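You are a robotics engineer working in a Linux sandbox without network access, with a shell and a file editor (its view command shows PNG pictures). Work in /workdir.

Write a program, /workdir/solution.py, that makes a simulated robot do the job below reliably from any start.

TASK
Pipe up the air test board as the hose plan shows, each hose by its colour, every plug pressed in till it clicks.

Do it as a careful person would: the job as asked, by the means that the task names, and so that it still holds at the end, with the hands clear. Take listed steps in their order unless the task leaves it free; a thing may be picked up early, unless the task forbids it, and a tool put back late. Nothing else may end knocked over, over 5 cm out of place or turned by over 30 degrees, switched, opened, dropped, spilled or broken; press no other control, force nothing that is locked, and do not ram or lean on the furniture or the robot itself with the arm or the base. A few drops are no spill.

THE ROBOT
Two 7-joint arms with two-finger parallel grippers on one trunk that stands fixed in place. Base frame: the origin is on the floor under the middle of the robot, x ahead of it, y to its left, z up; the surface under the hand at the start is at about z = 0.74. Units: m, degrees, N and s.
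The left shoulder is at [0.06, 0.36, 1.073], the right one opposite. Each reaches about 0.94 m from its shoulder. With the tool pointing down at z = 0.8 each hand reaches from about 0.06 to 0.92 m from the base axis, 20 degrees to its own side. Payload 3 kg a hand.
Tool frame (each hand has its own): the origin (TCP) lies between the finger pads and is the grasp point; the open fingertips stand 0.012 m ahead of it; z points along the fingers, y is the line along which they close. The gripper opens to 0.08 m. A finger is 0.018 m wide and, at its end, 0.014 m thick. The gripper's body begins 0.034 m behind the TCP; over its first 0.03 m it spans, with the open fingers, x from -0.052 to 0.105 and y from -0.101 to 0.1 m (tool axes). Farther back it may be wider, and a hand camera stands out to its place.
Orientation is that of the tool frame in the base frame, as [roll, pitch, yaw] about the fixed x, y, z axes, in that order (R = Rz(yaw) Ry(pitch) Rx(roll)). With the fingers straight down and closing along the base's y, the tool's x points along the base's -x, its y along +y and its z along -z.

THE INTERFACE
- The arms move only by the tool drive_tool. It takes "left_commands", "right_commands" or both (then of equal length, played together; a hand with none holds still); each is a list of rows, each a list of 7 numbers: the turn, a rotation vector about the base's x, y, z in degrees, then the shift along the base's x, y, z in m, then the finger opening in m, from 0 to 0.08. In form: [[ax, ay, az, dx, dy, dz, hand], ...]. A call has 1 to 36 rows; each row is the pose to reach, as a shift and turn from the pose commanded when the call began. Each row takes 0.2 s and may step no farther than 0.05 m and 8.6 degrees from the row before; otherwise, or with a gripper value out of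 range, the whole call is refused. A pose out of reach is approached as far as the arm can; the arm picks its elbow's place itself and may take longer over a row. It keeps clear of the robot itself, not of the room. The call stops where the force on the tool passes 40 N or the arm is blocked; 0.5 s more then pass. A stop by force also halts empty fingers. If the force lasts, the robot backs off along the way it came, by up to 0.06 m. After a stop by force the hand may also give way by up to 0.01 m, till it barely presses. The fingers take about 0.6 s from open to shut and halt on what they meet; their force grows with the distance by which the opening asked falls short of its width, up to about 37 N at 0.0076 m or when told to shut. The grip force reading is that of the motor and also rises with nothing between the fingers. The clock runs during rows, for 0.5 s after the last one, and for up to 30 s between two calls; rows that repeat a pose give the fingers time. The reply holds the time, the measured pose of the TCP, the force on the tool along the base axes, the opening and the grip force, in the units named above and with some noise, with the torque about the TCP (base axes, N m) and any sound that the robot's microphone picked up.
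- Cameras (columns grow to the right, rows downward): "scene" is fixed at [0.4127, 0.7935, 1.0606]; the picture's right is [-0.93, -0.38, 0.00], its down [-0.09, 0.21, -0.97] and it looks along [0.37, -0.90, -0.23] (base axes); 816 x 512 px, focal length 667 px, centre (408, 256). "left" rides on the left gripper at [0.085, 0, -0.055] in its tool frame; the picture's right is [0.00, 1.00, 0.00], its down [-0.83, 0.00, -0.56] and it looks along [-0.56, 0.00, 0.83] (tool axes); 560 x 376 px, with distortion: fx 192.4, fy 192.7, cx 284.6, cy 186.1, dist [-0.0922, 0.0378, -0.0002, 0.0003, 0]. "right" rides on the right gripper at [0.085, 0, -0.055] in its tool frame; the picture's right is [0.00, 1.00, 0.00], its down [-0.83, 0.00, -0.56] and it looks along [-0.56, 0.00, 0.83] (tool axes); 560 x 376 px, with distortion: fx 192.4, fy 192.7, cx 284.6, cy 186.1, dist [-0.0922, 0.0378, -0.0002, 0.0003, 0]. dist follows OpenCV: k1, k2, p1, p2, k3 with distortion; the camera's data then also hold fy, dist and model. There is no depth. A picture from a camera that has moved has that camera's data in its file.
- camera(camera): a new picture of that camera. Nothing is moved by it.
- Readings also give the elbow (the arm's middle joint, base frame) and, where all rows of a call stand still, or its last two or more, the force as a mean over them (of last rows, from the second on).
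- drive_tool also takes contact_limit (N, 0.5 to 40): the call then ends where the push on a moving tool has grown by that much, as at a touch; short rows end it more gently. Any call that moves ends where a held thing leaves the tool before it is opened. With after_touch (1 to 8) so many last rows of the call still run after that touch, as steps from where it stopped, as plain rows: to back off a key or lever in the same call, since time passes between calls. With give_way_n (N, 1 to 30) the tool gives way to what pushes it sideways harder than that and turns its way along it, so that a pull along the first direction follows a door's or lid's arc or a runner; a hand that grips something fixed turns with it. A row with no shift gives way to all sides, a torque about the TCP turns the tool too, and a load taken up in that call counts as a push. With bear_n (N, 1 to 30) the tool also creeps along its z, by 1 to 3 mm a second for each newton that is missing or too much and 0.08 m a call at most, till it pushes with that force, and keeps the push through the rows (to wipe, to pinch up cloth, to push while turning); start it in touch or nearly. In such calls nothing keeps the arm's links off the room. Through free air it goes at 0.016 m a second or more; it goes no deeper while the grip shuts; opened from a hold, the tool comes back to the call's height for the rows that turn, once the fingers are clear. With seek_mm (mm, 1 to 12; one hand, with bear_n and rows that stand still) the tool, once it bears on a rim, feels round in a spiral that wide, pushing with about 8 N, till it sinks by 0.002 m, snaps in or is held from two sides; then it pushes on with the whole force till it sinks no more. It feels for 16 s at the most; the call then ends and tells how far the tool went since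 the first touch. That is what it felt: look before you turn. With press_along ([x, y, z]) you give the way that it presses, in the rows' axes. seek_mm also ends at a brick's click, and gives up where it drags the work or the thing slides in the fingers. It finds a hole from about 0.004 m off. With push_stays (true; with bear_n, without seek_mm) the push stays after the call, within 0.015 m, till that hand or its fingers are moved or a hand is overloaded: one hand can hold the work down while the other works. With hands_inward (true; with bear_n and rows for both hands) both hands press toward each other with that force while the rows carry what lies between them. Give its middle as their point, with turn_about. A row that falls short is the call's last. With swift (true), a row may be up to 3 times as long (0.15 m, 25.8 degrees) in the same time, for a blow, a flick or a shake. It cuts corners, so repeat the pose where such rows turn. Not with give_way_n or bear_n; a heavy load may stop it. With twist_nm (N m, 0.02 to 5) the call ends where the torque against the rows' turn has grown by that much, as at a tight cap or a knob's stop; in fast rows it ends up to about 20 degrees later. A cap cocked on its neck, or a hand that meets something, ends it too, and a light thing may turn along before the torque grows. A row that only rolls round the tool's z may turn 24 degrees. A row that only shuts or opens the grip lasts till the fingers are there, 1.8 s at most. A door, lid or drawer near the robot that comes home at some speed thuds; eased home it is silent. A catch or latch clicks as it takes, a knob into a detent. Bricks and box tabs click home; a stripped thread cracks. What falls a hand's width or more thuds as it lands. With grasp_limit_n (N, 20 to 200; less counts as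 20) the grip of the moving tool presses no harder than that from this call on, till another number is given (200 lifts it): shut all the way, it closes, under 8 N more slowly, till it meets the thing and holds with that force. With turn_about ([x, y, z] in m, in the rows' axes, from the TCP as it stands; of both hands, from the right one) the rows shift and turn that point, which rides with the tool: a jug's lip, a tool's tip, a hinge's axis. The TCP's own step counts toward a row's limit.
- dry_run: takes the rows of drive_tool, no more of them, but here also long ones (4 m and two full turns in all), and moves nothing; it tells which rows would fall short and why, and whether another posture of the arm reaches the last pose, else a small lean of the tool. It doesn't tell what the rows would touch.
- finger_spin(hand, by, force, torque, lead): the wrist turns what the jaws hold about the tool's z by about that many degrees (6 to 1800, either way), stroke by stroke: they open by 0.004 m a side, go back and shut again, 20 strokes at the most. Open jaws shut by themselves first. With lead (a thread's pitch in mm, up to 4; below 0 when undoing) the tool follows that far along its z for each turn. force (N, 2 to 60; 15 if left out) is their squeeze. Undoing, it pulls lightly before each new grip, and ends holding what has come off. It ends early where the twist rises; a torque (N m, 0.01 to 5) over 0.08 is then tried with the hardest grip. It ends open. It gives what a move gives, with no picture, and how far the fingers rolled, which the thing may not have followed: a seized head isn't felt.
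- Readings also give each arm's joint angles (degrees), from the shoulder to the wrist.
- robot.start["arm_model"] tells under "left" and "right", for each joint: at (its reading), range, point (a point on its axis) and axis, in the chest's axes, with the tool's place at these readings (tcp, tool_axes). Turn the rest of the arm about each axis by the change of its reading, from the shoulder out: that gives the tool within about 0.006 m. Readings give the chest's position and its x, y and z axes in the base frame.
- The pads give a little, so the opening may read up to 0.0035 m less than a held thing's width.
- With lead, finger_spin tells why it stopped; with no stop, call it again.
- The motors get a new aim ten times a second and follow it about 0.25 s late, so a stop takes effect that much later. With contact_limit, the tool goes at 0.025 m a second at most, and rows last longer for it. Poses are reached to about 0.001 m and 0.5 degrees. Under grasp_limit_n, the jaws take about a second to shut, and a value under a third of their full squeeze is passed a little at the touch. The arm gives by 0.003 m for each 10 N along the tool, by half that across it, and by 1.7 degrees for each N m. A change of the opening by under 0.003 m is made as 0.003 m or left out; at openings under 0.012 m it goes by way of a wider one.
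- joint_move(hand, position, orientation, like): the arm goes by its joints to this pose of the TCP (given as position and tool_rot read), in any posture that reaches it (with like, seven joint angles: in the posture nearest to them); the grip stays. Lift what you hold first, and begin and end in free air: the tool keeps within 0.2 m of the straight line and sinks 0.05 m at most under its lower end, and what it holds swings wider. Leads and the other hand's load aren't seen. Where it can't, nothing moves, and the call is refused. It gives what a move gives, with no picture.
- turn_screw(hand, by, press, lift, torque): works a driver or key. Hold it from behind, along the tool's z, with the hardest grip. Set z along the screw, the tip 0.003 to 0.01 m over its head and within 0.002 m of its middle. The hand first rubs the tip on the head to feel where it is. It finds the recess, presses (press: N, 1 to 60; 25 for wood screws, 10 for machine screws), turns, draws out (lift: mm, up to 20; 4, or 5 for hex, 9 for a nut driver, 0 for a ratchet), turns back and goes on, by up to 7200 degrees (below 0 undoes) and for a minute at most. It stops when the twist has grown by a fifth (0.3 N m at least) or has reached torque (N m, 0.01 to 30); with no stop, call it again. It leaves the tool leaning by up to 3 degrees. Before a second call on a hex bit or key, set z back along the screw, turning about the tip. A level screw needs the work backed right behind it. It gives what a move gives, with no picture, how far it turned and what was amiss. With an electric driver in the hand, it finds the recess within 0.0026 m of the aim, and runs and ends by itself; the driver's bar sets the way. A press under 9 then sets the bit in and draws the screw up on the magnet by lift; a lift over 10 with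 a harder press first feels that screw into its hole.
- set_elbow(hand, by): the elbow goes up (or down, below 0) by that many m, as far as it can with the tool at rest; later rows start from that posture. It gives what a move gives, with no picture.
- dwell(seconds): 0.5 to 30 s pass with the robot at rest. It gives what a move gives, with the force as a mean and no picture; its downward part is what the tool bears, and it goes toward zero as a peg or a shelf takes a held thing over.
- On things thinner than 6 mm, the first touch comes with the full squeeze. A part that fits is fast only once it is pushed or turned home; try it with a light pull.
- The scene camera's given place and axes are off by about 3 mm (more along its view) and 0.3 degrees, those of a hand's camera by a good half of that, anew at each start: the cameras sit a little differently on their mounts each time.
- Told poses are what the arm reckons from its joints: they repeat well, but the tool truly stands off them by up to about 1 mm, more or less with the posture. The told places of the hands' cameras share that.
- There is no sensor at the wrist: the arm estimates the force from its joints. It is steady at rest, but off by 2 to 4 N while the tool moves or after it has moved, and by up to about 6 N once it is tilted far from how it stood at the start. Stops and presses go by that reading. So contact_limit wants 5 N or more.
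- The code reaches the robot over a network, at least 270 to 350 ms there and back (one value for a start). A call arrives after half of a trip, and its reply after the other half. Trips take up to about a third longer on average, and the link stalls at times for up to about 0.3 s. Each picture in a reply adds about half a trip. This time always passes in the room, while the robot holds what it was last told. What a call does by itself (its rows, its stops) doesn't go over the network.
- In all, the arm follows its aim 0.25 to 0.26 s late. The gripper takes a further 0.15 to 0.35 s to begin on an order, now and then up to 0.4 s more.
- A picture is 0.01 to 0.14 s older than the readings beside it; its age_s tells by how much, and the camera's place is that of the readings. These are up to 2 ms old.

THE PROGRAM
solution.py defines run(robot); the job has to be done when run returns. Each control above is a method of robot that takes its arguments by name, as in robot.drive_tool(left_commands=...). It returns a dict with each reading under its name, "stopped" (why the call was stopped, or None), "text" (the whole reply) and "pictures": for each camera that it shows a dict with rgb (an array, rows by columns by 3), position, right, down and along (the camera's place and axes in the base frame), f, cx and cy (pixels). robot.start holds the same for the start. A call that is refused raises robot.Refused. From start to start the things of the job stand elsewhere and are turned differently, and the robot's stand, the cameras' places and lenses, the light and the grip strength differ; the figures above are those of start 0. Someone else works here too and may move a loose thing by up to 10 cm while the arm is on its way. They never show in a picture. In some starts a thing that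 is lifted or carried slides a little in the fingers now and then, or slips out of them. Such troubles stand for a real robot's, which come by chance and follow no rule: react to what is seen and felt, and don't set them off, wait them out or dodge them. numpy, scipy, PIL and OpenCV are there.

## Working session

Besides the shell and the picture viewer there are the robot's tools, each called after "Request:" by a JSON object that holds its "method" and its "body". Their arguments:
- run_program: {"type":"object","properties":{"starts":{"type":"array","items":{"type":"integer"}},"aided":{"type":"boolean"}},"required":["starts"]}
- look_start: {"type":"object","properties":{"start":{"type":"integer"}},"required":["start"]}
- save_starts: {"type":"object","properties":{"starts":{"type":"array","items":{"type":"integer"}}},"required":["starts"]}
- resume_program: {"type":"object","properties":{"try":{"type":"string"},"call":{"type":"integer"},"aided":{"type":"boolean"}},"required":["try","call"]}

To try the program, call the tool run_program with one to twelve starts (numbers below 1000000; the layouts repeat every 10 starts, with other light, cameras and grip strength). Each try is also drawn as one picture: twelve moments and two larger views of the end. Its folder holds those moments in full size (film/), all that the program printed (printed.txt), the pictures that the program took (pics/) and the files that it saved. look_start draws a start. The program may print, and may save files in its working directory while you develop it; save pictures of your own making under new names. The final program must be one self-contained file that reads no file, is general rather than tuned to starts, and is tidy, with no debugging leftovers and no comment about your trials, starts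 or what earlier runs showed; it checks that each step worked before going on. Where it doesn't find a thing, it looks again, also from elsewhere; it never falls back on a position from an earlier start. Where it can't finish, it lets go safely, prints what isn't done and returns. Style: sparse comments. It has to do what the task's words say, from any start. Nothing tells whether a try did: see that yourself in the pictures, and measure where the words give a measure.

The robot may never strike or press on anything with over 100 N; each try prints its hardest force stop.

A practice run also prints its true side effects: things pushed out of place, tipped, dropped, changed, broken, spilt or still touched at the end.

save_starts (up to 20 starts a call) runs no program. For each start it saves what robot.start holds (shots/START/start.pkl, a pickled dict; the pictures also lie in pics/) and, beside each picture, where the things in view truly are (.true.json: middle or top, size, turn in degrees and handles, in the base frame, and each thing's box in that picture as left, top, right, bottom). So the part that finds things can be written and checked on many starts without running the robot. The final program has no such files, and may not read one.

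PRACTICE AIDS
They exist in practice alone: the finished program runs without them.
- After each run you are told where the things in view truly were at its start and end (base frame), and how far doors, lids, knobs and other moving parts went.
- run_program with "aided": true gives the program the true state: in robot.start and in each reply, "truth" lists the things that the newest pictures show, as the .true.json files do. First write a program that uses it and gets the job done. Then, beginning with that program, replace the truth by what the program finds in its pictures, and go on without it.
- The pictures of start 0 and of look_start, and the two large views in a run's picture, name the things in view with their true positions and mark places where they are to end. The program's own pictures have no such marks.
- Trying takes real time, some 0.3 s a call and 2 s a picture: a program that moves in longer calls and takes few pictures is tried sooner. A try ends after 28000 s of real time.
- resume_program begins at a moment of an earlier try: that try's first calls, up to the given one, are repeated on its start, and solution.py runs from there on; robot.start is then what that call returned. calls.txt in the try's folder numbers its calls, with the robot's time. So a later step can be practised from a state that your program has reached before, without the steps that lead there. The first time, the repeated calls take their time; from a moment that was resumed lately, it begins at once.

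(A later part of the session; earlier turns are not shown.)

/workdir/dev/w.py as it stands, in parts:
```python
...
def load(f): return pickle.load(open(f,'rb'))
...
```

```bash
cd /workdir && cat src/b_vision.py
```

```text
class View:
    """A picture with its camera; `blinds` are the places, axes and openings of the hands in it."""

    def __init__(self, picture, hand=None, blinds=()):
        self.hand, self.blinds = hand, blinds
        rgb = picture["rgb"].astype(np.float32)
        cast = np.median(rgb[::4, ::4] / (rgb[::4, ::4].mean(2, keepdims=True) + 1), (0, 1))
        self.rgb = rgb / np.clip(cast / cast.mean(), 0.85, 1.15)
        self.grey, self.value = self.rgb.mean(2), self.rgb.max(2)
        self.focal = np.array([picture["f"], picture.get("fy", picture["f"])])
        self.centre = np.array([picture["cx"], picture["cy"]])
        self.dist = np.array(picture.get("dist", np.zeros(5)), float)
        u, _, v = np.linalg.svd(np.array([picture[k] for k in ("right", "down", "along")], float))
        self.at, self.axes = self.told = np.array(picture["position"], float), u @ v
        self.tints = {}

    def correct(self, error, sway=np.zeros(6)):
        at, axes = self.told
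        self.at = at + axes.T @ error[:3] + sway[:3]
        self.axes = turned(error[3:]) @ axes @ turned(sway[3:])
        return self

    def project(self, points):
        c = (points - self.at) @ self.axes.T
        depth = np.maximum(c[..., 2], 0.01)
        x, y = c[..., 0] / depth, c[..., 1] / depth
        k1, k2, p1, p2, k3 = self.dist
        r2 = np.minimum(x * x + y * y, 4.0)
        k = 1 + r2 * (k1 + r2 * (k2 + r2 * k3))
        u = x * k + 2 * p1 * x * y + p2 * (r2 + 2 * x * x)
        v = y * k + 2 * p2 * x * y + p1 * (r2 + 2 * y * y)
        return np.where(c[..., 2:] > 0.01, np.stack([u, v], -1) * self.focal + self.centre, -99.0)

    def sample(self, image, points):
        return pixels(image, self.project(points))

    def sees(self, points):
        """Whether points lie in the picture and clear of the hands."""
        uv = self.project(points)
        seen = np.all((uv > 3) & (uv < np.array(self.grey.shape[::-1]) - 4), -1)
        for at, axes, opening in self.blinds:
            eye, ends = (self.at - at) @ axes, (points - at) @ axes
            for box in hand_boxes(opening)[:5] * MM:
                cuts = (box.reshape(3, 2) + [-0.0004, 0.0004] - eye[:, None]) / (ends - eye + 1e-9)[..., None]
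                seen &= cuts.min(-1).max(-1).clip(0) > cuts.max(-1).min(-1).clip(None, 1)
        return seen

    def tint(self, colour):
        """How much of that colour each pixel holds: 0 for all greys."""
        if colour not in self.tints:
            r, g, b = np.moveaxis(self.rgb, 2, 0)
            if colour == "blue":
                tint = np.minimum(b - r, np.minimum(2.8 * (g - r), 2.6 * (b - g)))
            elif colour == "yellow":
                tint = np.minimum(r, g) - b
            else:
                tint = r - np.maximum(g, b) - 2 * np.maximum(g - b - 0.1 * r, 0)
            self.tints[colour] = tint
        return self.tints[colour]

    def purity(self, colour):
        """About 1 on a hose or plug of that colour, whatever the light."""
        return self.tint(colour) / (0.62 * self.value + 8)


def pixels(image, uv):
    flat = uv.reshape(-1, uv.shape[-2], 2).astype(np.float32)
    return cv2.remap(image, flat, None, cv2.INTER_LINEAR).reshape(uv.shape[:-1])


def hand_boxes(opening):
    """The hand as boxes in mm along the tool's axes: fingers, body, cable box, wrist."""
    g = opening / 2 / MM
    return np.array([
        (-9, 9, g, g + 14.5, -9, 12), (-9, 9, -g - 14.5, -g, -9, 12),
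        (-10, 10, g + 4, g + 26, -34, -14), (-10, 10, -g - 26, -g - 4, -34, -14),
        (-22, 22, -101, 100, -60, -34), (-31, 31, -101, 100, -100, -60),
        (-52, -22, -18, 18, -90, -44), (-48, 48, -48, 48, -200, -100),
    ])


def spot_board(views):
    """Rough place of the board, from the pattern of its dark port mouths."""
    xs, ys = np.arange(0.42, 1.04, MM), np.arange(-0.5, 0.5, MM)
    plane = grid(Z * (TABLE + PORT_HEIGHT), X, Y, xs, ys)
    rim = [(round(5 * np.cos(a)), round(5 * np.sin(a))) for a in np.arange(12) * np.pi / 6]
    dark = np.zeros(plane.shape[:2], np.float32)
    for view in views:
        level = cv2.GaussianBlur(np.log(view.sample(view.value, plane) + 20), (0, 0), 1.0)
        hole = np.min([np.roll(level, step, (0, 1)) for step in rim], 0) - level
        dark = np.maximum(dark, cv2.dilate(hole.clip(0, 0.3), np.ones((5, 5))))
    best = (-1, None)
    for yaw in range(-25, 26):
        steps = np.round(np.array(list(PORTS.values())) @ turned(Z * np.radians(yaw))[:2, :2].T).astype(int)
        total = sum(dark[110 + u:400 + u, 240 + v:760 + v] for u, v in steps)
        total = cv2.GaussianBlur(total, (0, 0), 1.5)
        i, j = np.unravel_index(total.argmax(), total.shape)
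        if total[i, j] > best[0]:
            best = total[i, j], Board(xs[110 + i], ys[240 + j], TABLE + PORT_HEIGHT, yaw)
    return best[1]


def find_mouth(view, at, reach):
    """The pixel of the open port mouth near `at`, or None."""
    sight = view.at - at
    if not view.sees(at) or sight[2] < 0.33 * np.linalg.norm(sight) or np.linalg.norm(sight) > 0.33:
        return None
    step, half = 0.25 * MM, 22
    radius = np.hypot(*np.mgrid[-half:half + 1, -half:half + 1]) * step
    pattern = np.clip((radius - 0.0031) / 0.0008 + 0.5, 0, 1).astype(np.float32)
    n = round(reach / step)
    span = np.arange(-n - half, n + half + 1) * step
    patch = view.sample(view.grey, grid(at, X, Y, span, span))
    match = cv2.matchTemplate(patch, pattern, cv2.TM_CCOEFF_NORMED, mask=np.float32(radius < 0.0056))
    match = np.nan_to_num(match, posinf=0, neginf=0)
    i, j = np.unravel_index(match.argmax(), match.shape)
    if match[i, j] < 0.82 or min(i, j) == 0 or max(i, j) == 2 * n:
        return None
    di, dj = [(a - c) / (2 * (a + c - 2 * b) - 1e-9) for a, b, c in (match[i - 1:i + 2, j], match[i, j - 1:j + 2])]
    return view.project(at + np.array([i + di - n, j + dj - n, 0]) * step)


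def find_mouths(view, board, names, reach):
    found = {name: find_mouth(view, board.port(name), reach) for name in names}
    return {name: uv for name, uv in found.items() if uv is not None}


def adjust(views, board, errors, reach):
    """Fit the board's place and the two cameras' mounting errors to the port mouths seen."""
    seen = [find_mouths(view.correct(errors[view.hand]), board, PORTS, reach) for view in views]
    spread = np.r_[0.05, 0.05, 0.002, 0.1, ([0.0015] * 3 + [0.003] * 3) * 2, ([0.0004] * 3 + [0.001] * 3) * len(views)]
    first = np.r_[board.origin, np.radians(board.yaw), np.zeros(len(spread) - 4)]
    first[2] = TABLE + PORT_HEIGHT

    def unpack(x):
        x = first + x * spread
        return Board(*x[:3], np.degrees(x[3])), dict(zip(HANDS, x[4:16].reshape(2, 6))), x[16:].reshape(-1, 6)

    def misfit(x):
        guess, mounts, sways = unpack(x)
        rows = [x]
        for view, mouths, sway in zip(views, seen, sways):
            if mouths:
                view.correct(mounts[view.hand], sway)
                off = view.project(np.array([guess.port(n) for n in mouths])) - list(mouths.values())
                rows.append(np.arcsinh(off.ravel() / 0.15))
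        return np.concatenate(rows)

    fit = least_squares(misfit, np.zeros(len(spread)), max_nfev=25)
    good = np.sum(np.abs(fit.fun[len(spread):]).reshape(-1, 2).max(1) < 2)
    board, errors, _ = unpack(fit.x)
    for view in views:
        view.correct(errors[view.hand])
    return board, errors, good


def anchor(view, board, names, near):
    """Shift the camera so that the port mouths round a place fall where the picture has them."""
    rows, wants = [np.eye(3) / 0.0008], [np.zeros(3)]
    for name, uv in find_mouths(view, board, names, 0.003).items():
        at = board.port(name)
        weight = 1 / (0.2 + 3 * np.linalg.norm(at - near))
        rows.append((view.project(at - np.eye(3) * 1e-5) - view.project(at)).T / 1e-5 * weight)
        wants.append((uv - view.project(at)) * weight)
    view.at = view.at + np.linalg.lstsq(np.vstack(rows), np.concatenate(wants), rcond=None)[0]
    return view


def spot_sign(views, board):
    """Place of the hose plan, from the pattern of its white port circles."""
    spots = []
    for view in views:
        level = np.log(view.rgb.min(2) + 10)
        spots.append((cv2.GaussianBlur(level, (0, 0), 1.6) - cv2.GaussianBlur(level, (0, 0), 3.5)).clip(-0.1, 0.1))

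    def search(at, yaw, reach, step, turns):
        span = np.arange(-reach, reach + step / 2, step)
        feet = grid(at, X, Y, span[np.abs(span) < 0.15], span)
        for turn in turns:
            sign = Sign(0, 0, yaw + turn)
            total = sum(view.sample(spot, feet + sign.port(n)) for view, spot in zip(views, spots) for n in PORTS)
            yield total.max(), Sign(*feet[np.unravel_index(total.argmax(), total.shape)][:2], sign.yaw)

    rough = sorted(search(board.at(290, 0) * [1, 1, 0], 0, 0.3, 0.004, range(-36, 37, 2)), key=lambda f: -f[0])
    fine = (found for _, sign in rough[:4]
            for found in search(sign.origin * [1, 1, 0], sign.yaw, 0.006, MM, np.arange(-2, 2.1, 0.5)))
    return max(fine, key=lambda f: f[0])[1]


def read_plan(views, sign):
    """The drawn lines as (colour, near port, far port), in the order of work."""
    lines = []
    for ends in itertools.combinations(PORTS, 2):
        a, b = sign.port(ends[0]), sign.port(ends[1])
        way, length = unit(b - a), np.linalg.norm(b - a)
        strip = grid(a, way, np.cross(way, sign.axes[:, 2]), np.arange(0.01, length - 0.01, 0.002), np.arange(-2, 3) * MM)
        for colour in COLOURS:
            drawn = np.max([view.sample(view.purity(colour), strip).max(1) for view in views], 0)
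            lines.append((np.mean(drawn > 0.2), colour, *sorted(ends, key=PORTS.get)))
    plan = []
    for share, colour, near, far in sorted(lines, reverse=True):
        if share > 0.6 and not any(near in link or far in link for link in plan):
            plan.append((colour, near, far))
    return sorted(plan, key=lambda link: (COLOURS.index(link[0]), link[1]))


def outline(view, at, axis):
    """Points round the barrel's silhouette, with their outward normals in the picture."""
    across = unit(np.cross(axis, view.at - at))
    angles = np.linspace(0, 2 * np.pi, 48, endpoint=False)[:, None]
    ring = np.cos(angles) * across + np.sin(angles) * np.cross(across, axis)
    points = np.concatenate([at + along * axis + radius * ring for along, radius in RIMS])
    hull = cv2.convexHull(view.project(points).astype(np.float32), returnPoints=False).ravel()
    points = points[np.r_[hull, hull[0]]]
    edges = np.diff(view.project(points), axis=0)
    lengths = np.linalg.norm(edges, axis=1) + 1e-9
    run = np.r_[0, np.cumsum(lengths)]
    stops = (np.arange(72) + 0.5) / 72 * run[-1]
    normals = (edges[:, ::-1] * [1, -1] / lengths[:, None])[np.searchsorted(run, stops) - 1]
    points = np.stack([np.interp(stops, run, column) for column in points.T], 1)
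    keep = view.sees(points) & (np.abs((points - at) @ across) > 0.003)
    return points[keep], normals[keep]


def find_edges(view, colour, uv, normals, reach):
    """How far along each normal the colour ends, and how sharply."""
    steps = np.arange(-reach - 1, reach + 1.01, 0.25)
    profile = pixels(view.tint(colour), uv[:, None] + steps[:, None] * normals[:, None]).clip(0)
    drop, steps = profile[:, :-8] - profile[:, 8:], steps[4:-4]
    peak = (drop * np.exp(-0.3 * (steps / reach) ** 2)).argmax(1)
    top = drop[np.arange(len(uv)), peak]
    near = np.abs(steps - steps[peak][:, None]) < 1.3
    share = near * (drop - 0.6 * top[:, None]).clip(0) + 1e-9
    return (share * steps).sum(1) / share.sum(1), top / (np.percentile(profile.max(1), 70) + 10)


def fit_plug(views, colour, plug, firm_at, firm_axis, reach=0.004):
    """Fit the barrel's outline to the pictures; the `firm` matrices weigh moves from the guess."""
    at, axis, score = plug.at, plug.axis, 0.0
    for share in (1, 1, 0.6, 0.4, 0.25, 0.15, 0.1, 0.1):
        # Unknowns: shift, turn, and how many pixels the blur eats off the outline.
        prior = np.zeros((8, 7))
        prior[:3, :3], prior[3:6, 3:6] = firm_at, firm_axis @ np.cross(np.eye(3), axis).T
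        prior[6, 3:6], prior[7, 6] = 100 * axis, 20
        rows, wants = [prior], [firm_at @ (plug.at - at), firm_axis @ (plug.axis - axis), [0, 20 * 0.24]]
        scores = []
        for view in views:
            points, normals = outline(view, at, axis)
            if len(points) < 8:
                continue
            uv = view.project(points)
            span = max(2.0, share * reach * view.focal[0] / np.linalg.norm(view.at - at))
            off, sharp = find_edges(view, colour, uv, normals, span)
            slope = np.stack([((view.project(points + e * 1e-5) - uv) * normals).sum(1) / 1e-5 for e in np.eye(3)], 1)
            weight = np.clip((sharp - 0.15) / 0.25, 0, 1) / np.hypot(1, (off + 0.24) / (0.25 * span)) / 0.4
            rows.append(np.c_[slope, np.cross(points - at, slope), -np.ones(len(off))] * weight[:, None])
            wants.append(off * weight)
            core = at + np.linspace(-0.013, 0.006, 9)[:, None] * axis
            filled = np.mean(view.sample(view.purity(colour), core) > 0.45)
            scores.append(filled * np.mean((sharp > 0.2) & (np.abs(off + 0.24) < 0.7)))
        step = np.linalg.lstsq(np.vstack(rows), np.concatenate(wants), rcond=None)[0]
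        at, axis, score = at + step[:3], turned(step[3:6]) @ axis, np.mean(scores or [0])
    return Plug(at, axis, score)


def firmness(axes, spreads):
    return np.array(axes) / np.array(spreads)[:, None]


def barrels(view, colour, plane, least=5.0):
    """Barrel-like blobs on a plane of 1 mm cells: (place, way of the tip, half width in mm)."""
    mask = np.float32(view.sample(view.purity(colour), plane) > 0.5)
    depth = cv2.distanceTransform(np.uint8(mask), cv2.DIST_L2, 5)
    bulk = cv2.GaussianBlur(depth, (0, 0), 2.5)
    peaks = np.argwhere((bulk == cv2.dilate(bulk, np.ones((9, 9)))) & (depth >= least) & (depth < 13))
    along, aside = np.mgrid[-36:28, -13:14].reshape(2, -1).astype(float)
    wide = np.abs(aside)
    zones = (((along > -14) & (along < 14) & (wide < 6), 1.0), ((np.abs(along) < 12) & (wide > 9), -0.5),
             ((along > 18) & (wide < 6), -0.5), ((along < -25) & (wide < 4), 0.6))
    pattern = sum(zone * weight / zone.sum() for zone, weight in zones)
    angles = np.radians(np.arange(0, 360, 6))[:, None]
    rows, columns = along * np.cos(angles) - aside * np.sin(angles), along * np.sin(angles) + aside * np.cos(angles)
    found = []
    for i, j in peaks:
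        scale = np.clip(depth[i, j] / 7.3, 0.75, 1.35)
        k = (pixels(mask, np.stack([j + columns * scale, i + rows * scale], -1)) @ pattern).argmax()
        way = np.cos(angles[k]) * (plane[1, 0] - plane[0, 0]) + np.sin(angles[k]) * (plane[0, 1] - plane[0, 0])
        found.append((plane[i, j] + 4 * way * scale, unit(way), depth[i, j]))
    return found


def distinct(plugs):
    kept = []
    for plug in sorted(plugs, key=lambda p: -p.score):
        if all(np.linalg.norm(plug.at - other.at) > 0.012 for other in kept):
            kept.append(plug)
    return kept


def table_plane(around, reach, height):
    span = np.arange(-reach, reach, MM)
    return grid(np.r_[around[:2], TABLE + height], X, Y, span, span)


def lying_plugs(view, colour, around, reach):
    level = firmness(np.eye(3), (0.02, 0.02, 0.0008)), firmness(np.eye(3), (0.5, 0.5, 0.02))
    guesses = barrels(view, colour, table_plane(around, reach, 0.007))
    fits = [fit_plug([view], colour, Plug(at, way, 0), *level) for at, way, _ in guesses]
    return distinct(plug for plug in fits if plug.score > 0.7)


def hanging_plugs(view, colour, around, reach):
    span = np.arange(-reach, reach, MM)
    plane = grid(around, unit(np.cross(around - view.at, Z)), Z, span, span)
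    upright = firmness(np.eye(3), (0.03, 0.03, 0.03)), firmness(np.eye(3), (0.08, 0.08, 0.08))
    guesses = [view.at + (at - view.at) * 7.3 / width for at, _, width in barrels(view, colour, plane, 4.5)]
    fits = [fit_plug([view], colour, Plug(at, -Z, 0), *upright) for at in guesses]
    return distinct(plug for plug in fits if plug.score > 0.55 and np.linalg.norm(plug.at - around) < 1.3 * reach)


def uncovered(view, colour, plug):
    """The share of a lying hose that shows, from this plug on, before something covers it."""
    plane = table_plane(plug.at - 0.08 * plug.axis, 0.12, 0.003)
    mask = view.sample(view.purity(colour), plane) > 0.4
    labels = cv2.connectedComponents(np.uint8(mask))[1]
    root = mask & (np.linalg.norm(plane - (plug.at - 0.036 * plug.axis), axis=2) < 0.008)
    return min(1, np.isin(labels, labels[root]).sum() / (6000 * HANG[colour]))
```

```bash
cd /workdir && cat src/c_motion.py && cat dev/log.py && cat v/exp.py
```

```text
class Arm:
    """The arm's kinematics, to tell beforehand which poses it reaches."""

    def __init__(self, start, hand):
        model, chest = start["arm_model"][hand], np.array(start["chest position"])
        self.zero, self.limits = np.radians(model["at"]), np.radians(model["range"])
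        self.points, self.axes = np.array(model["point"]) + chest, unit(np.array(model["axis"]))
        u, _, v = np.linalg.svd(np.array(model["tool_axes"]).T)
        self.tool = np.array(model["tcp"]) + chest, u @ v
        self.home = pose((0.58, 0.3 * SIDE[hand], 1.03), 0, 0)
        self.posture = self.follow(self.zero, steps([pose(self.tool[0], 0, 0), self.home]))

    def forward(self, joints):
        turn, shift, points, axes = np.eye(3), np.zeros(3), [], []
        for point, axis, angle in zip(self.points, self.axes, joints - self.zero):
            points.append(turn @ point + shift)
            axes.append(turn @ axis)
            turn = turn @ turned(axis * angle)
            shift = points[-1] - turn @ point
        at = turn @ self.tool[0] + shift
        return at, turn @ self.tool[1], np.vstack([np.cross(axes, at - np.array(points)).T, np.transpose(axes)])

    def follow(self, joints, path):
        """The joint angles at the end of the path; None if it leads out of reach."""
        low, high = self.limits.T + np.radians([[3], [-3]])
        low[3] = np.radians(40)
        for p in path:
            for _ in range(4):
                at, axes, slope = self.forward(joints)
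                error = np.r_[p[:3] - at, cv2.Rodrigues(axes_of(p) @ axes.T)[0].ravel()]
                change = np.zeros(7)
                for _ in range(2):
                    free = slope * ((joints + change).clip(low, high) == joints + change)
                    change = (joints + change).clip(low, high) - joints
                    change += free.T @ np.linalg.solve(free @ free.T + 1e-4 * np.eye(6), error - slope @ change)
                joints = (joints + change).clip(low, high)
            if np.linalg.norm(error) > 0.004:
                return None
        return joints

    def reaches(self, *poses):
        return self.follow(self.posture, steps([self.home, *poses], 0.05, 10)) is not None

    def eased(self, p):
        """The pose with a lean at which the wrist travels easily."""
        return leaning(p, np.clip(15 + 220 * (np.linalg.norm((p[:3] - self.points[0])[:2]) - 0.74), 15, 45))


def span_of(a, b, step, turn):
    return max(np.linalg.norm(b[:3] - a[:3]) / step, np.linalg.norm(b[3:] - a[3:]) / turn)


def steps(poses, step=0.02, turn=5):
    path = []
    for a, b in zip(poses, poses[1:]):
        count = max(1, int(np.ceil(span_of(a, b, step, turn))))
        path += [a + (b - a) * k / count for k in range(1, count + 1)]
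    return path


@functools.lru_cache
def hand_shell(opening):
    """Points on the hand's surface, in the tool's axes."""
    points = []
    for box in hand_boxes(opening):
        pitch = 3.5 if box[1] < 11 and box[0] > -11 else 7 if box[4] > -100 else 14
        lines = [np.linspace(a, b, int((b - a) / pitch) + 2) for a, b in box.reshape(3, 2)]
        cells = np.stack(np.meshgrid(*lines), -1).reshape(-1, 3)
        points.append(cells[np.any((cells == box[::2]) | (cells == box[1::2]), 1)])
    for a, b in (((75, -58), (93, -46)), ((93, -46), (109, -66)), ((109, -66), (92, -80)), ((75, -58), (30, -90))):
        points += [[(x, y, z) for y in (-12.5, -6, 0, 6, 12.5)] for x, z in np.linspace(a, b, 7)]
    return np.concatenate(points) * MM


def box_gap(points, boxes):
    """Least distance of the points from the boxes; below 0 inside."""
    boxes = np.array(boxes, float)
    out = np.maximum(boxes[:, ::2] - points[:, None], points[:, None] - boxes[:, 1::2])
    return np.min(np.linalg.norm(out.clip(0), axis=2) + out.max(2).clip(None, 0))


def hands_gap(a, b):
    """Least distance in mm between the two hands at these poses."""
    boxes = [*hand_boxes(0.05), (30, 109, -13, 13, -95, -46)]
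    return min(box_gap((hand_shell(0.05)[::3] @ axes_of(p).T + p[:3] - q[:3]) @ axes_of(q) / MM, boxes)
               for p, q in ((a, b), (b, a)))


class Hands:
    """Both hands: their commanded poses, what they hold, and their cameras."""

    def __init__(self, robot):
        self.robot, self.reading = robot, robot.start
        self.arms = {h: Arm(robot.start, h) for h in HANDS}
        self.aim = {h: self.measured(h) for h in HANDS}
        self.opening = {h: min(0.08, self.width(h)) for h in HANDS}
        self.held = dict.fromkeys(HANDS)
        self.heard = []
        self.errors = {h: np.zeros(6) for h in HANDS}

    def measured(self, hand):
        axes = Rotation.from_euler("xyz", self.reading[hand + "_tool_rot"], degrees=True).as_matrix()
        return np.array(self.reading[hand + "_position"]), axes

    def width(self, hand):
        return self.reading[hand + "_grip_width"]

    def force(self, hand):
        return np.array(self.reading[hand + "_contact_force"])

    def joints(self, hand):
        return np.radians(self.reading[hand + "_joint angles"])

    def pose(self, hand):
        at, axes = self.aim[hand]
        yaw = wound(hand, yaw_of(np.cross(axes[:, 1], Z)))
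        return pose(at, yaw, np.degrees(np.arctan2(axes[:, 2] @ heading(yaw), -axes[2, 2])))

    def look(self, hand):
        picture = self.robot.camera(camera=hand)["pictures"][hand]
        blinds = [(*self.measured(h), self.width(h)) for h in HANDS]
        return View(picture, hand, blinds).correct(self.errors[hand])

    def move(self, *legs):
        """Run the legs one after the other. A leg maps hands to poses, and may give `step` (m a row),
        `smooth`, `grip` (hand: opening) and `wait` (rows at its end)."""
        now, grips, rows = {h: self.pose(h) for h in HANDS}, dict(self.opening), []
        used = [h for h in HANDS if any(h in leg or h in leg.get("grip", ()) for leg in legs)]
        for leg in legs:
            grips = {**grips, **leg.get("grip", {})}
            to = {h: leg.get(h, now[h]) for h in used}
            span = max(span_of(now[h], to[h], leg.get("step", 0.04), 7) for h in used)
            smooth = leg.get("smooth", False)
            count = max(1, int(np.ceil(span * (1.5 if smooth else 1))))
            for k in [*range(1, count + 1), *[count] * leg.get("wait", 0)]:
                share = 3 * (k / count) ** 2 - 2 * (k / count) ** 3 if smooth else k / count
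                rows.append({h: (now[h] + (to[h] - now[h]) * share, grips[h]) for h in used})
            now.update(to)
        while rows:
            rows = self.send(rows)

    def send(self, rows):
        """Drive as many of the rows as fit in one call, and give back the rest."""
        commands = {h: [np.zeros(7)] for h in rows[0]}
        count = 0
        for row in rows[:36]:
            new = {h: np.r_[np.degrees(turn_of(axes_of(p) @ self.aim[h][1].T)), p[:3] - self.aim[h][0], grip]
                   for h, (p, grip) in row.items()}
            if count and any(np.linalg.norm((new[h] - commands[h][-1])[:3]) > 8.4 for h in row):
                break
            for h in row:
                commands[h].append(new[h])
            count += 1
        self.take(self.robot.drive_tool(**{h + "_commands": np.array(c[1:]).tolist() for h, c in commands.items()}))
        short = "out of reach" in self.reading["text"]
        for h, (p, grip) in rows[count - 1].items():
            astray = short and np.linalg.norm(self.measured(h)[0] - p[:3]) > 0.002
            self.aim[h] = self.measured(h) if self.reading["stopped"] or astray else (p[:3], axes_of(p))
            self.opening[h] = 0.0 if self.held[h] and self.width(h) < 0.016 and self.reading["stopped"] else grip
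            if astray:
                self.reading["stopped"] = self.reading["stopped"] or f"the {h} hand fell short"
        self.check_grips()
        if self.reading["stopped"]:
            raise Trouble(self.reading["stopped"])
        return rows[count:]

    def take(self, reading):
        self.reading = reading
        self.heard += [line for line in reading["text"].split("\n") if line.startswith("heard")]

    def check_grips(self):
        lost = [h for h in HANDS if self.held[h] and self.width(h) < (0.010 if self.held[h].score else 0.0012)]
        for h in lost:
            self.held[h] = None
        if lost:
            raise Trouble(f"the hose slipped from the {lost[0]} hand")

    def unwind(self, hand):
        """With the hand at home, bring the elbow and wrist back to their usual posture."""
        arm = self.arms[hand]
        if np.abs(self.joints(hand) - arm.posture).max() > np.radians(12):
            self.take(self.robot.joint_move(hand=hand, position=arm.home[:3].tolist(), orientation=[180, 0, 180],
                                            like=np.degrees(arm.posture).tolist()))
            self.aim[hand] = self.measured(hand)



# ---- dev wrapper ----
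import pickle, traceback, os
LIMIT = 99
def _dev(job):
    H = job.hands; log = open('log.txt', 'w'); n = [0]; views = []; calls = [globals().get('CALL0', 0)]
    np.set_printoptions(precision=1, suppress=True, linewidth=200)
    def say(*a): print(*a, file=log, flush=True)
    class R:
        def __getattr__(s, k):
            f = getattr(ROBOT, k)
            if not callable(f): return f
            def g(**kw):
                calls[0] += 1; return f(**kw)
            return g
    ROBOT = H.robot; H.robot = R()
    def wrap(o, name, before=None, after=None):
        f = getattr(o, name)
        def g(*a, **k):
            if before: before(*a, **k)
            r = f(*a, **k)
            if after: after(r, *a, **k)
            return r
        setattr(o, name, g)
    def short(h):
        p, A = H.measured(h); p = p * 1000; yaw = yaw_of(np.cross(A[:, 1], Z)); q = (0, 0, 0, yaw, np.degrees(np.arctan2(A[:, 2] @ heading(yaw), -A[2, 2])))
        return f"{h[0]} {p} y{q[3]:.0f} l{q[4]:.0f} F{np.round(H.force(h)).astype(int)} w{H.width(h)*1000:.1f} q{np.round(np.degrees(H.joints(h))).astype(int)[[0,2,3,4,5,6]]}"
    state = {}
    def pre_send(rows):
        now = {h: H.pose(h) for h in HANDS}; g = r = 999
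        for row in rows[:36]:
            now.update({h: p for h, (p, _) in row.items()})
            g = min(g, hands_gap(*now.values()))
            if job.sign: r = min([r] + [job.room(p, round(max(o, 0.013), 3)) for p, o in row.values()])
        state.update(g=g, r=r, used=list(rows[0]))
    def post_take(_, reading):
        t = reading['text']; notes = [l for l in t.split('\n') if l.startswith('heard') or 'reach' in l]
        say(f"  #{calls[0]} t{reading['time_s']:.0f} gap{state.get('g',0):.0f} room{state.get('r',0):.0f}", *[short(h) for h in state.get('used', HANDS)], reading['stopped'] or '', *notes)
    wrap(H, 'send', pre_send); wrap(H, 'take', None, post_take)
    def post_look(v, h):
        d = {k: x for k, x in vars(v).items() if k not in ('grey', 'tints', 'value')}; d['rgb'] = v.rgb.round().clip(0, 255).astype(np.uint8)
        pickle.dump({'view': d, 'held': {h: x and tuple(x) for h, x in job.held.items()}, 'link': job.link, 'seated': job.seated, 'truth': H.reading.get('truth'),
                     'board': job.board and (*job.board.origin, job.board.yaw), 'step': state.get('step')}, open(f'v{calls[0]:04d}.pkl', 'wb'))
        say(f"  #{calls[0]} look {h}")
    wrap(H, 'look', None, post_look)
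    def enter(name):
        def f(*a, **k):
            state['step'] = name
            say(f"{name} {[x for x in a if isinstance(x, str)]} after #{calls[0]}")
            if name == 'fetch':
                n[0] += 1
                if len(job.seated) >= 2 * LIMIT: raise SystemExit
            pickle.dump({'aim': H.aim, 'opening': H.opening, 'held': {h: x and tuple(x) for h, x in job.held.items()}, 'errors': H.errors, 'link': job.link, 'seated': job.seated, 'plan': job.plan,
                         'board': job.board and (*job.board.origin, job.board.yaw), 'sign': job.sign and (*job.sign.origin[:2], job.sign.yaw)}, open(f's{calls[0]:04d}.pkl', 'wb'))
        return f
    for name in ('survey', 'fetch', 'catch', 'insert', 'pivot', 'press', 'unplug', 'let_hang', 'back_off', 'inspect', 'sweep', 'lay_down'):
        if hasattr(job, name): wrap(job, name, enter(name))
    def post_measure(r, h, name, *a):
        p = job.held[h]; at, A = H.measured(h); pickle.dump((at + A @ p.at, A @ p.axis, p.score), open(f'm{calls[0]:04d}.pkl', 'wb')); say(f"  measured {r} at {p.at*1000} angle {grip_angle(p):.1f} side {np.degrees(p.axis[1]):.1f} tip {tip_of(p)*1000} score {p.score:.2f}")
    wrap(job, 'measure', None, post_measure)
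    job.say = say


_init = Job.__init__
def _new(self, robot):
    _init(self, robot); _dev(self)
    if 'HOOK' in globals(): HOOK(self)
Job.__init__ = _new
_run = run
def run(robot):
    try: _run(robot)
    except SystemExit: print('limit')
    except Exception: print(traceback.format_exc()[-700:])
def _run(robot):
    import re
    hands=Hands(robot); hands.move({h:hands.arms[h].home for h in HANDS},{'grip':{h:0.013 for h in HANDS},'wait':3})
    out=[]; rng=np.random.default_rng(0)
    for i in range(140):
        w=HANDS[i%2]; o=OTHER[w]; s=SIDE[o]
        lean=rng.choice([14,45]); yaw=-SIDE[w]*rng.uniform(-25,40)
        work=pose((0.69,rng.uniform(-0.05,0.05),0.85),yaw,lean)
        p=pose(work[:3]+[rng.uniform(-0.08,0.12),0,rng.uniform(0.02,0.14)],-s*rng.uniform(55,90),rng.uniform(8,38))
        ys=np.arange(0.24,-0.03,-0.01)
        seq=[{w:hands.arms[w].eased(shifted(work,0.1*Z)),o:leaning(shifted(p,0.33*s*Y),10)},{w:work,o:shifted(p,0.3*s*Y)}]+[{w:work,o:shifted(p,y*s*Y)} for y in ys]
        cmd={h+'_commands':[[*np.degrees(turn_of(axes_of(q[h])@hands.aim[h][1].T)),*(q[h][:3]-hands.aim[h][0]),0.013] for q in seq] for h in HANDS}
        t=robot.dry_run(**cmd)['text']; out.append((w,seq,t))
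    pickle.dump(out,open('gap.pkl','wb'))
```

```bash
cd /workdir && cat src/d_job.py
```

```text
class Job:
    def __init__(self, robot):
        self.hands = Hands(robot)
        self.arms, self.held, self.move = self.hands.arms, self.hands.held, self.hands.move
        self.board = self.sign = self.link = None
        self.plan, self.seated = [], set()

    def room(self, p, opening=LOOSE):
        """Least distance in mm of a hand from the table, the board, the seated plugs and the sign."""
        points = p[:3] + hand_shell(opening) @ axes_of(p).T
        plugs = [(x - r, x + r, y - r, y + r, -9, top)
                 for x, y in map(PORTS.get, self.seated) for r, top in ((7, 27), (3, 42))]
        return min(box_gap(self.board.local(points), [*BLOCKS, *plugs]), box_gap(self.sign.local(points), [SHEET]),
                   (points[:, 2].min() - TABLE) / MM + 6)

    def go_home(self, *hands):
        now = {h: self.hands.pose(h) for h in hands}
        self.move({h: leaning(shifted(p, Z * max(0, 1.0 - p[2])), min(p[4], self.arms[h].eased(p)[4]))
                   for h, p in now.items()},
                  {h: self.arms[h].home for h in hands})
        for h in hands:
            self.hands.unwind(h)

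    def look_round(self, x, y, z, yaw, lean, opening=0.08):
        poses = {h: pose(self.board.at(x, SIDE[h] * y - 7, z), self.board.yaw + SIDE[h] * yaw, lean) for h in HANDS}
        used = [h for h in HANDS if self.arms[h].reaches(leaning(poses[h], min(lean, 15)), poses[h])]
        if used:
            self.move({**{h: poses[h] for h in used}, "grip": dict.fromkeys(used, opening), "wait": 1})
        return [self.hands.look(h) for h in used]

    def survey(self):
        """Find the board, true up the hand cameras on it, and read the plan."""
        hands = self.hands
        self.board = spot_board([View(picture) for picture in hands.robot.start["pictures"].values()])
        for dx, dy, dz in ((0, 0, 0), (-30, 30, 40), (20, 10, 20)):
            above = self.look_round(60 + dx, 135 + dy, 135 + dz, 0, 5)
            self.board = spot_board(above) if above else self.board
            ahead = self.look_round(100 + dx, 135 + dy, 165 + dz, -10, 45)
            self.go_home(*HANDS)
            aside = self.look_round(50 + dx, 350 + dy, 120 + dz, 90, -34)
            board, errors = self.board, hands.errors
            for reach in (0.007, 0.003):
                board, errors, matches = adjust(above + ahead + aside, board, errors, reach)
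            if matches >= 18 and ahead:
                self.board, hands.errors = board, errors
                self.sign = spot_sign(ahead, board)
                self.plan = read_plan(ahead, self.sign)
                if 2 * len(self.plan) == len(PORTS):
                    return
        raise Trouble("the board and its plan could not be made out")

    def grasps(self, hand, view, colour, plug):
        """Ways to take a lying plug, or failing that its hose: (cost, pose, opening, grip)."""
        clutter = np.max([view.purity(c) for c in COLOURS], 0)
        across = np.cross(Z, plug.axis)
        for lean, back, price in ((-45, 0, 0), (-20, 0, 30), (0, 0, 30), (0, 0.05, 45), (0, 0.07, 47), (0, 0.09, 49)):
            at = plug.at - (back or 0.004) * plug.axis
            if back:
                line = np.r_[at[:2], TABLE + 0.003] + np.arange(-10, 11)[:, None] * MM * across
                on = view.sample(view.purity(colour), line) > 0.5
                if not 2 < on.sum() < 10:
                    continue
                at = line[on].mean(0)
            for twist, aside in itertools.product((0,) if back else range(-30, 31, 10), (0, 0.002, -0.002)):
                yaw = wound(hand, yaw_of(-plug.axis) + twist)
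                opening = 0.013 if back else round(0.022 + 0.0002 * abs(twist), 3)
                height = 0.0015 + 0.012 * np.cos(np.radians(lean)) - 0.009 * np.sin(np.radians(lean))
                middle = at + aside * across
                p = pose(np.r_[middle[:2], TABLE + height] - heading(yaw) * lean * 0.004 / 45, yaw, lean)
                finger = opening / 2 + np.arange(0, 15) * MM
                marks = grid(middle, heading(yaw), heading(yaw + 90), np.arange(-11, 16) * MM, np.r_[finger, -finger])
                crowd = np.mean(view.sample(clutter, marks) > 0.65)
                cost = price + 0.2 * abs(twist) + 500 * abs(aside) + 250 * crowd + 10 * abs(at[0] - 0.7)
                yield cost, p, opening, Plug(GRIP, grip_axis(90 + lean), 0 if back else 1)

    def best_grasp(self, choices):
        """The cheapest of (cost, pose, opening, grip, hand, ...) that has room and is in reach."""
        for choice in sorted(choices, key=lambda c: c[0]):
            p, opening, hand = choice[1], choice[2], choice[4]
            if self.room(p, opening) > 5 and self.arms[hand].reaches(shifted(p, 0.1 * Z), p):
                return choice
        return None

    def fetch(self, links):
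        """Pick a hose for one of these links off the table."""
        for x, y, z in ((60, 410, 150), (-20, 350, 190), (110, 480, 190), (60, 270, 190)):
            choices = []
            for view in self.look_round(x, y, z, 90, -34):
                for rank, colour in enumerate(dict.fromkeys(link[0] for link in links)):
                    for plug in lying_plugs(view, colour, view.at, 0.35):
                        extra = 12 * rank + 25 * (1 - uncovered(view, colour, plug))
                        choices += [(cost + extra, *rest, view.hand, colour, plug)
                                    for cost, *rest in self.grasps(view.hand, view, colour, plug)]
            choice = self.best_grasp(choices)
            if choice:
                break
        else:
            raise Trouble(f"no {links[0][0]} hose was found in reach")
        _, p, opening, _, hand, colour, plug = choice
        self.link = next(link for link in links if link[0] == colour)
        self.go_home(OTHER[hand])
        for _ in range(3):
            self.move({hand: shifted(p, 0.06 * Z), "grip": {hand: opening + 0.008}, "wait": 1})
            view = self.hands.look(hand)
            near = [q for q in lying_plugs(view, colour, plug.at, 0.1) if np.linalg.norm(q.at - plug.at) < 0.012]
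            choice = self.best_grasp((*way, hand) for q in near for way in self.grasps(hand, view, colour, q))
            if not choice:
                raise Trouble(f"the {colour} hose is not where it lay")
            steady, (_, p, opening, grip, _), plug = span_of(p, choice[1], 0.008, 12) < 1, choice, near[0]
            if steady:
                break
        self.move({hand: shifted(p, 0.025 * Z), "grip": {hand: opening}, "wait": 1}, {hand: p, "step": 0.008, "wait": 1})
        self.close(hand, grip)

    def close(self, hand, grip):
        self.move({"grip": {hand: 0.0}, "wait": 3})
        width = self.hands.width(hand)
        if not (0.0105 < width < 0.015 if grip.score else 0.0012 < width < 0.007):
            self.move({"grip": {hand: LOOSE}, "wait": 2})
            raise Trouble(f"the {hand} hand missed its plug")
        self.held[hand] = grip

    def station(self, hand):
        """Where a hand holds up the hose so that the free plug hangs beside the board."""
        side = SIDE[hand]
        low = np.array([0.67, side * min(0.27, side * self.board.at(0, side * 290)[1]), 0.93])
        return pose(low + HANG[self.link[0]] * Z - 0.045 * heading(-70 * side), -70 * side, 45), low

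    def catch(self, hand):
        """Hang the hose from the other hand, and take the free plug with this one."""
        holder, colour = OTHER[hand], self.link[0]
        high, low = self.station(holder)
        yaw, now = 50 * SIDE[holder], self.hands.pose(holder)
        if span_of(now, high, 0.01, 3) > 1:
            self.go_home(hand)
            up = shifted(now, 0.1 * Z)
            middle = pose(np.r_[(now[:2] + high[:2]) / 2, max(up[2], high[2] - 0.12)], (now[3] + high[3]) / 2, 0)
            self.move({holder: up, "step": 0.025}, {holder: middle, "step": 0.03},
                      {holder: leaning(high, 10), "step": 0.03}, {holder: high, "smooth": True})
        for aside, back in ((0.08, 0.09), (0.11, 0.14), (0.03, 0.14)):
            p = shifted(carrying(GRIP, low, yaw, 47), 0.04 * Z - back * heading(yaw) + aside * heading(yaw - 90 * SIDE[holder]))
            self.move({hand: self.arms[hand].eased(p), "grip": {hand: 0.05}}, {hand: p, "wait": 4})
            first = self.hands.look(hand)
            found = hanging_plugs(first, colour, low, 0.11)
            if found:
                break
        else:
            raise Trouble(f"the free {colour} plug was not seen")
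        plug = min(found, key=lambda q: q.at[2])
        upright = firmness(np.eye(3), (0.02, 0.02, 0.02)), firmness(np.eye(3), (0.06, 0.06, 0.06))
        self.move({hand: shifted(carrying(GRIP, plug.at, yaw, 47), -0.05 * heading(yaw)), "wait": 2})
        last = None
        for _ in range(6):
            second = self.hands.look(hand)
            found = hanging_plugs(second, colour, plug.at, 0.05)
            if found and last and np.linalg.norm(np.cross(found[0].at - last[0].at, unit(plug.at - second.at))) < 0.0008:
                break
            last = found
            self.move({"grip": {hand: 0.05}, "wait": 2})
        if not found:
            raise Trouble(f"the free {colour} plug was lost from sight")
        plug = fit_plug([first, second], colour, found[0], *upright)
        plug = plug if plug.score > 0.7 else found[0]
        self.move({hand: carrying(GRIP, plug.at, yaw, 47), "step": 0.015, "grip": {hand: 0.036}, "wait": 1})
        self.close(hand, Plug(GRIP, grip_axis(47), 1))

    def abreast(self, at):
        half = 0.06 if self.link[0] == "red" else 0.08
        return {h: pose(at + half * SIDE[h] * Y, -80 * SIDE[h], 15) for h in HANDS}

    def beside(self, hand, work, at):
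        """The pose in which the other hand waits and watches while this one works at a place."""
        other, side = OTHER[hand], -SIDE[hand]
        if self.held[other] and self.link[0] == "red":
            offset, yaw, lean = (0.10, 0.05, 0.095), 80, 12
        elif self.held[other] or self.board.local(at)[0] < 100:
            offset, yaw, lean = (0.07, 0.12, 0.12), 80, 32
        else:
            offset, yaw, lean = (-0.06, 0.13, 0.12), 60, 32
        p = pose(at + self.board.axes @ (np.array(offset) * [1, side, 1]), self.board.yaw - side * yaw, lean)
        while min(hands_gap(p, work), hands_gap(p, shifted(work, 0.04 * Z))) < 14:
            p = shifted(p, 0.005 * side * Y)
        return p

    def bring(self, hand, p, at, watch=True):
        """Bring a hand down from above to a pose near a place, with the other hand beside it."""
        other, hands = OTHER[hand], self.hands
        goal = {hand: p}
        if watch or self.held[other]:
            goal[other] = self.beside(hand, p, at)
        now = {h: hands.pose(h) for h in HANDS}
        if span_of(now[hand], p, 0.04, 20) < 1:
            return self.move({**goal, "step": 0.02, "wait": 1})
        level = at[2] + 0.18
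        legs = []
        if self.held[other]:
            rise = max(0, level - now[hand][2])
            if abs(now[hand][2] - now[other][2]) > 0.13 or now[other][3] * SIDE[hand] < 60:
                legs.append(self.abreast(np.r_[0.68, (now[hand][1] + now[other][1] + at[1]) / 3, 1.03]))
            else:
                legs.append({h: shifted(now[h], rise * Z) for h in HANDS})
            legs.append({hand: self.arms[hand].eased(np.r_[p[:2], level, p[3:]]),
                         other: shifted(goal[other], (level - p[2]) * Z + 0.02 * SIDE[other] * Y)})
            legs.append({hand: np.r_[p[:2], level - 0.03, p[3:]]})
            legs.append({**goal, "step": 0.025})
        else:
            self.go_home(other)
            legs.append({hand: self.arms[hand].eased(np.r_[now[hand][:2], max(level, now[hand][2]), now[hand][3:]])})
            legs.append({hand: self.arms[hand].eased(np.r_[p[:2], level, p[3:]]), "step": 0.03})
            legs.append({hand: np.r_[p[:2], level - 0.04, p[3:]]})
            legs.append({hand: p, "step": 0.025})
            if watch:
                legs += [{other: leaning(shifted(goal[other], 0.07 * Z), 15), "grip": {other: 0.08}}, {other: goal[other]}]
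        self.move(*legs, {"wait": 1})

    def port_yaw(self, hand, name, plug):
        """The heading with the most room at the port, or None if this grip leaves none."""
        options = []
        for yaw in range(-40, 41, 5):
            p = carrying(plug.at, self.board.port(name) + SEAT * Z, self.board.yaw + yaw, grip_angle(plug))
            room = self.room(p)
            if room > 4:
                options.append((min(room, 12) - 0.08 * abs(yaw + 10 * SIDE[hand]), p))
        for _, p in sorted(options, key=lambda o: -o[0]):
            if self.arms[hand].reaches(self.arms[hand].eased(shifted(p, 0.15 * Z)), shifted(p, 0.11 * Z), p):
                return p[3]
        return None

    def pivot(self, hand):
        """Swing the plug into line with the fingers by pushing its stem against a block."""
        plug, board, angle = self.held[hand], self.board, 14
        swung = Plug(plug.at + 0.0105 * (grip_axis(angle) - plug.axis), grip_axis(angle), plug.score)
        face, middle, top = ANVIL[1], PORTS["P"][1], ANVIL[5]
        start = carrying(tip_of(plug), board.at(face + 8, middle, top - 8), board.yaw, 10)
        end = carrying(tip_of(swung), board.at(face + 1.5, middle, top - 8), board.yaw, 10)
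        self.bring(hand, shifted(start, 0.035 * Z), board.at(face, middle), watch=False)
        self.move({hand: start, "step": 0.012}, {hand: end, "step": 0.004, "wait": 2},
                  {hand: shifted(end, 0.008 * board.axes[:, 0])}, {hand: shifted(end, 0.04 * Z + 0.008 * board.axes[:, 0])})
        self.held[hand] = swung

    def measure(self, hand, name):
        """See how the plug sits in the fingers, against the port mouths round it."""
        colour, port, plug = self.link[0], self.board.port(name), self.held[hand]
        views = [anchor(self.hands.look(h), self.board, PORTS.keys() - self.seated, port) for h in HANDS]
        at, axes = self.hands.measured(hand)
        firm = firmness(axes.T, (0.003, 0.001, 0.003)), firmness(axes.T, (0.12, 0.02, 0.12))
        fits = []
        for slide, swing in itertools.product((0, 0.005, -0.005), (0, 18, -18)):
            axis = grip_axis(grip_angle(plug) + swing)
            guess = Plug(at + axes @ (plug.at + (0.0105 + slide) * axis - 0.0105 * plug.axis), axes @ axis, 0)
            fits.append(fit_plug(views, colour, guess, *firm))
            if fits[0].score > 0.8:
                break
        fit = max(fits, key=lambda f: f.score - 0.08 * (f is not fits[0]))
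        if fit.score > 0.45:
            self.held[hand] = Plug((fit.at - at) @ axes, fit.axis @ axes, fit.score)
        return fit.score > 0.45

    def insert(self, hand, name):
        port = self.board.port(name)
        for _ in range(4):
            plug = self.held[hand]
            yaw = self.port_yaw(hand, name, plug)
            if yaw is None and grip_angle(plug) > 24:
                self.pivot(hand)
                continue
            if yaw is None:
                raise Trouble(f"no room at port {name}")
            self.bring(hand, carrying(tip_of(plug), port + 0.025 * Z, yaw, grip_angle(plug)), port)
            self.measure(hand, name)
            if abs(grip_angle(self.held[hand]) - grip_angle(plug)) < 7:
                return self.press(hand, name, yaw)
        raise Trouble(f"the plug for {name} does not sit still in the fingers")

    def press(self, hand, name, yaw):
        hands, plug, port = self.hands, self.held[hand], self.board.port(name)

        def depth():
            at, axes = hands.measured(hand)
            return port[2] - (at + axes @ tip_of(plug))[2]

        for ahead, aside in ((0, 0), (2, 0), (-2, 0), (0, 2), (0, -2), (4, 0), (-4, 0), (2, 2), (-2, 2), (2, -2), (-2, -2)):
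            mouth = carrying(tip_of(plug), port + MM * (ahead * heading(yaw) + aside * heading(yaw + 90)), yaw, grip_angle(plug))
            self.move({hand: shifted(mouth, 0.004 * Z), "step": 0.01, "wait": 1},
                      {hand: shifted(mouth, -0.009 * Z), "step": 0.004, "wait": 1})
            if depth() > 0.0035:
                break
            self.move({hand: shifted(mouth, 0.004 * Z), "step": 0.01})
        else:
            raise Trouble(f"port {name} was not found")
        heard = len(hands.heard)
        for push in (0.025, 0.031):
            self.move({hand: shifted(mouth, -push * Z), "step": 0.004, "wait": 1})
            if "snap" in " ".join(hands.heard[heard:]):
                break
        else:
            raise Trouble(f"the plug did not click into {name}")
        seat = shifted(mouth, -depth() * Z)
        self.move({hand: seat, "step": 0.006})
        self.seated.add(name)
        self.held[hand] = None
        clear = shifted(seat, -0.04 * axes_of(seat)[:, 2])
        self.move({"grip": {hand: LOOSE}, "wait": 4}, {hand: clear, "step": 0.015},
                  {hand: shifted(clear, -0.1 * axes_of(seat)[:, 2] + 0.03 * Z), "step": 0.025})

    def hand_for(self, name):
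        """The far port takes the hand whose shoulder is nearer to it, the near port the other."""
        _, near, far = self.link
        lead = self.board.port(far)[1] - (self.board.port(near)[1] if PORTS[far][0] == PORTS[near][0] else 0)
        hand = "left" if lead > 0 else "right"
        return hand if name == far else OTHER[hand]

    def step(self, todo):
        holders = [h for h in HANDS if self.held[h]]
        if not holders:
            return self.fetch([link for link in todo if link[0] == "blue" or not any(
                other[0] != link[0] and (link[0] == "red" or other[1][0] == link[1][0]) for other in todo if other[0] != "red")])
        _, near, far = self.link
        if near in self.seated:
            self.insert(holders[0], far)
            self.go_home(*HANDS)
        elif len(holders) == 1:
            self.catch(OTHER[holders[0]])
        else:
            self.insert(self.hand_for(near), near)

    def todo(self):
        return [link for link in self.plan if not self.seated >= set(link[1:])]

    def work(self):
        self.survey()
        while self.todo():
            self.step(self.todo())


def run(robot):
    Job(robot).work()
```

Request:
{"method": "run_program", "body": {"starts": [0], "aided": true}}

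```text
start 0: the program ran to its end; ended at 57 s after 141 calls; force stops 0; side effects: none; picture: runs/018_start0/film.png
truly, at the start (base frame, m): blue air hose middle [0.643, 0.302, 0.743]; blue hose plug middle [0.678, 0.207, 0.747], turned 31.0 degrees; blue hose plug middle [0.71, 0.226, 0.747], turned -150.0 degrees; blue air hose middle [0.732, -0.446, 0.743]; blue hose plug middle [0.703, -0.349, 0.747], turned 6.0 degrees; blue hose plug middle [0.741, -0.345, 0.747], turned -175.0 degrees; blue air hose middle [0.807, -0.415, 0.743]; blue hose plug middle [0.783, -0.317, 0.747], turned 3.0 degrees; blue hose plug middle [0.821, -0.315, 0.747], turned -178.0 degrees; yellow air hose middle [0.643, -0.453, 0.743]; yellow hose plug middle [0.613, -0.356, 0.747], turned -179.0 degrees; yellow hose plug middle [0.651, -0.352, 0.747], turned -176.0 degrees; yellow air hose middle [0.769, 0.268, 0.743]; yellow hose plug middle [0.765, 0.167, 0.747], turned 10.0 degrees; yellow hose plug middle [0.803, 0.172, 0.747], turned -173.0 degrees; yellow air hose middle [0.877, 0.311, 0.743]
truly, at the end (base frame, m): blue air hose middle [0.643, 0.302, 0.743]; blue hose plug middle [0.678, 0.207, 0.747], turned 31.0 degrees; blue hose plug middle [0.71, 0.226, 0.747], turned -150.0 degrees; blue air hose middle [0.732, -0.446, 0.743]; blue hose plug middle [0.703, -0.349, 0.747], turned 6.0 degrees; blue hose plug middle [0.741, -0.345, 0.747], turned -175.0 degrees; blue air hose middle [0.807, -0.415, 0.743]; blue hose plug middle [0.783, -0.317, 0.747], turned 3.0 degrees; blue hose plug middle [0.821, -0.315, 0.747], turned -178.0 degrees; yellow air hose middle [0.643, -0.453, 0.743]; yellow hose plug middle [0.613, -0.356, 0.747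], turned -179.0 degrees; yellow hose plug middle [0.651, -0.352, 0.747], turned -176.0 degrees; yellow air hose middle [0.769, 0.268, 0.743]; yellow hose plug middle [0.765, 0.167, 0.747], turned 10.0 degrees; yellow hose plug middle [0.803, 0.172, 0.747], turned -173.0 degrees; yellow air hose middle [0.877, 0.311, 0.743]
```

```bash
cd /workdir && cat dev/w.py | head -80; python3 - <<'E'
import pickle
g=pickle.load(open('runs/018_start0/gap.pkl','rb'))
for w,seq,t in g[:6]: print(w,t[:600]); print('--')
E
```

```text
import sys,pickle,time,glob,json
exec(''.join(open(f).read() for f in sorted(glob.glob('src/[a-e]_*.py'))))
np.set_printoptions(precision=2,suppress=True,linewidth=170)
def load(f): return pickle.load(open(f,'rb'))
def as_view(d):
    v=View.__new__(View); vars(v).update(d); v.rgb=np.float32(v.rgb); v.grey=v.rgb.mean(2); v.value=v.rgb.max(2); v.tints={}
    if 'blinds' not in d: v.blinds=[(*d['tool'],d['opening'])]
    return v
def survey(k):
    D=load(f'runs/011_start{k}/look.pkl'); return [as_view(d) for d in D['views']],D
def img(view,sc=1): return cv2.resize(view.rgb.clip(0,255).astype(np.uint8),None,fx=sc,fy=sc,interpolation=cv2.INTER_CUBIC)
def dots(im,view,pts,sc=1,col=(0,255,0),r=1.5):
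    for u in (view.project(np.array(pts).reshape(-1,3))+0.5)*sc-0.5: cv2.circle(im,tuple(int(round(x*16)) for x in u),int(r*16),col,-1,cv2.LINE_AA,4)
    return im
def draw(view,plugs,sc=1,im=None):
    im=img(view,sc) if im is None else im
    for p in plugs:
        pts,n=outline(view,p.at,p.axis)
        if len(pts): dots(im,view,pts,sc,r=0.5)
        u=(view.project(tip_of(p))+0.5)*sc-0.5; cv2.circle(im,tuple(int(round(x)) for x in u),2,(255,0,255),-1); cv2.putText(im,'%.2f'%p.score,tuple(int(x) for x in u),0,0.4,(255,255,255))
    return im
def tile(ims,cols,out='v/a.png'):
    H=max(i.shape[0] for i in ims);W=max(i.shape[1] for i in ims); rows=(len(ims)+cols-1)//cols
    o=np.zeros((H*rows,W*cols,3),np.uint8)
    for k,i in enumerate(ims): o[k//cols*H:k//cols*H+i.shape[0],k%cols*W:k%cols*W+i.shape[1]]=i
    cv2.imwrite(out,o[...,::-1])
def fitted(k):
    vs,D=survey(k); b,E=load('v/boards.pkl')[k]
    return [v.correct(E[v.hand]) for v in vs],Board(*b['origin'],b['yaw']),E

class Fake:
    def __init__(s,k): s.start=load(f'shots/{k}/start.pkl')
def job_of(k):
    j=Job(Fake(k)); vs,j.board,j.hands.errors=fitted(k); j.sign=Sign(*load('v/signs.pkl')[k]); return j,vs
left right hand would fall short: row 21, 22, 23, 24, 25, 26, 27, 28, 29 (row 21: the arm would meet the other arm; short by 0.012 m and 0.0 degrees; another posture of the arm reaches the last pose)
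--
right every row is in reach
--
left every row is in reach
--
right left hand would fall short: row 19, 20, 21, 22, 23, 24, 25, 26, 27, 28, 29 (row 19: the arm would meet the other arm; short by 0.01 m and 0.0 degrees; another posture of the arm reaches the last pose)
--
left right hand would fall short: row 21, 22, 23, 24, 25, 26, 27, 28, 29 (row 21: the arm would meet the other arm; short by 0.005 m and 0.0 degrees; another posture of the arm reaches the last pose)
--
right left hand would fall short: row 27, 28, 29 (row 27: the arm would meet the other arm; short by 0.004 m and 0.0 degrees; another posture of the arm reaches the last pose)
--
```

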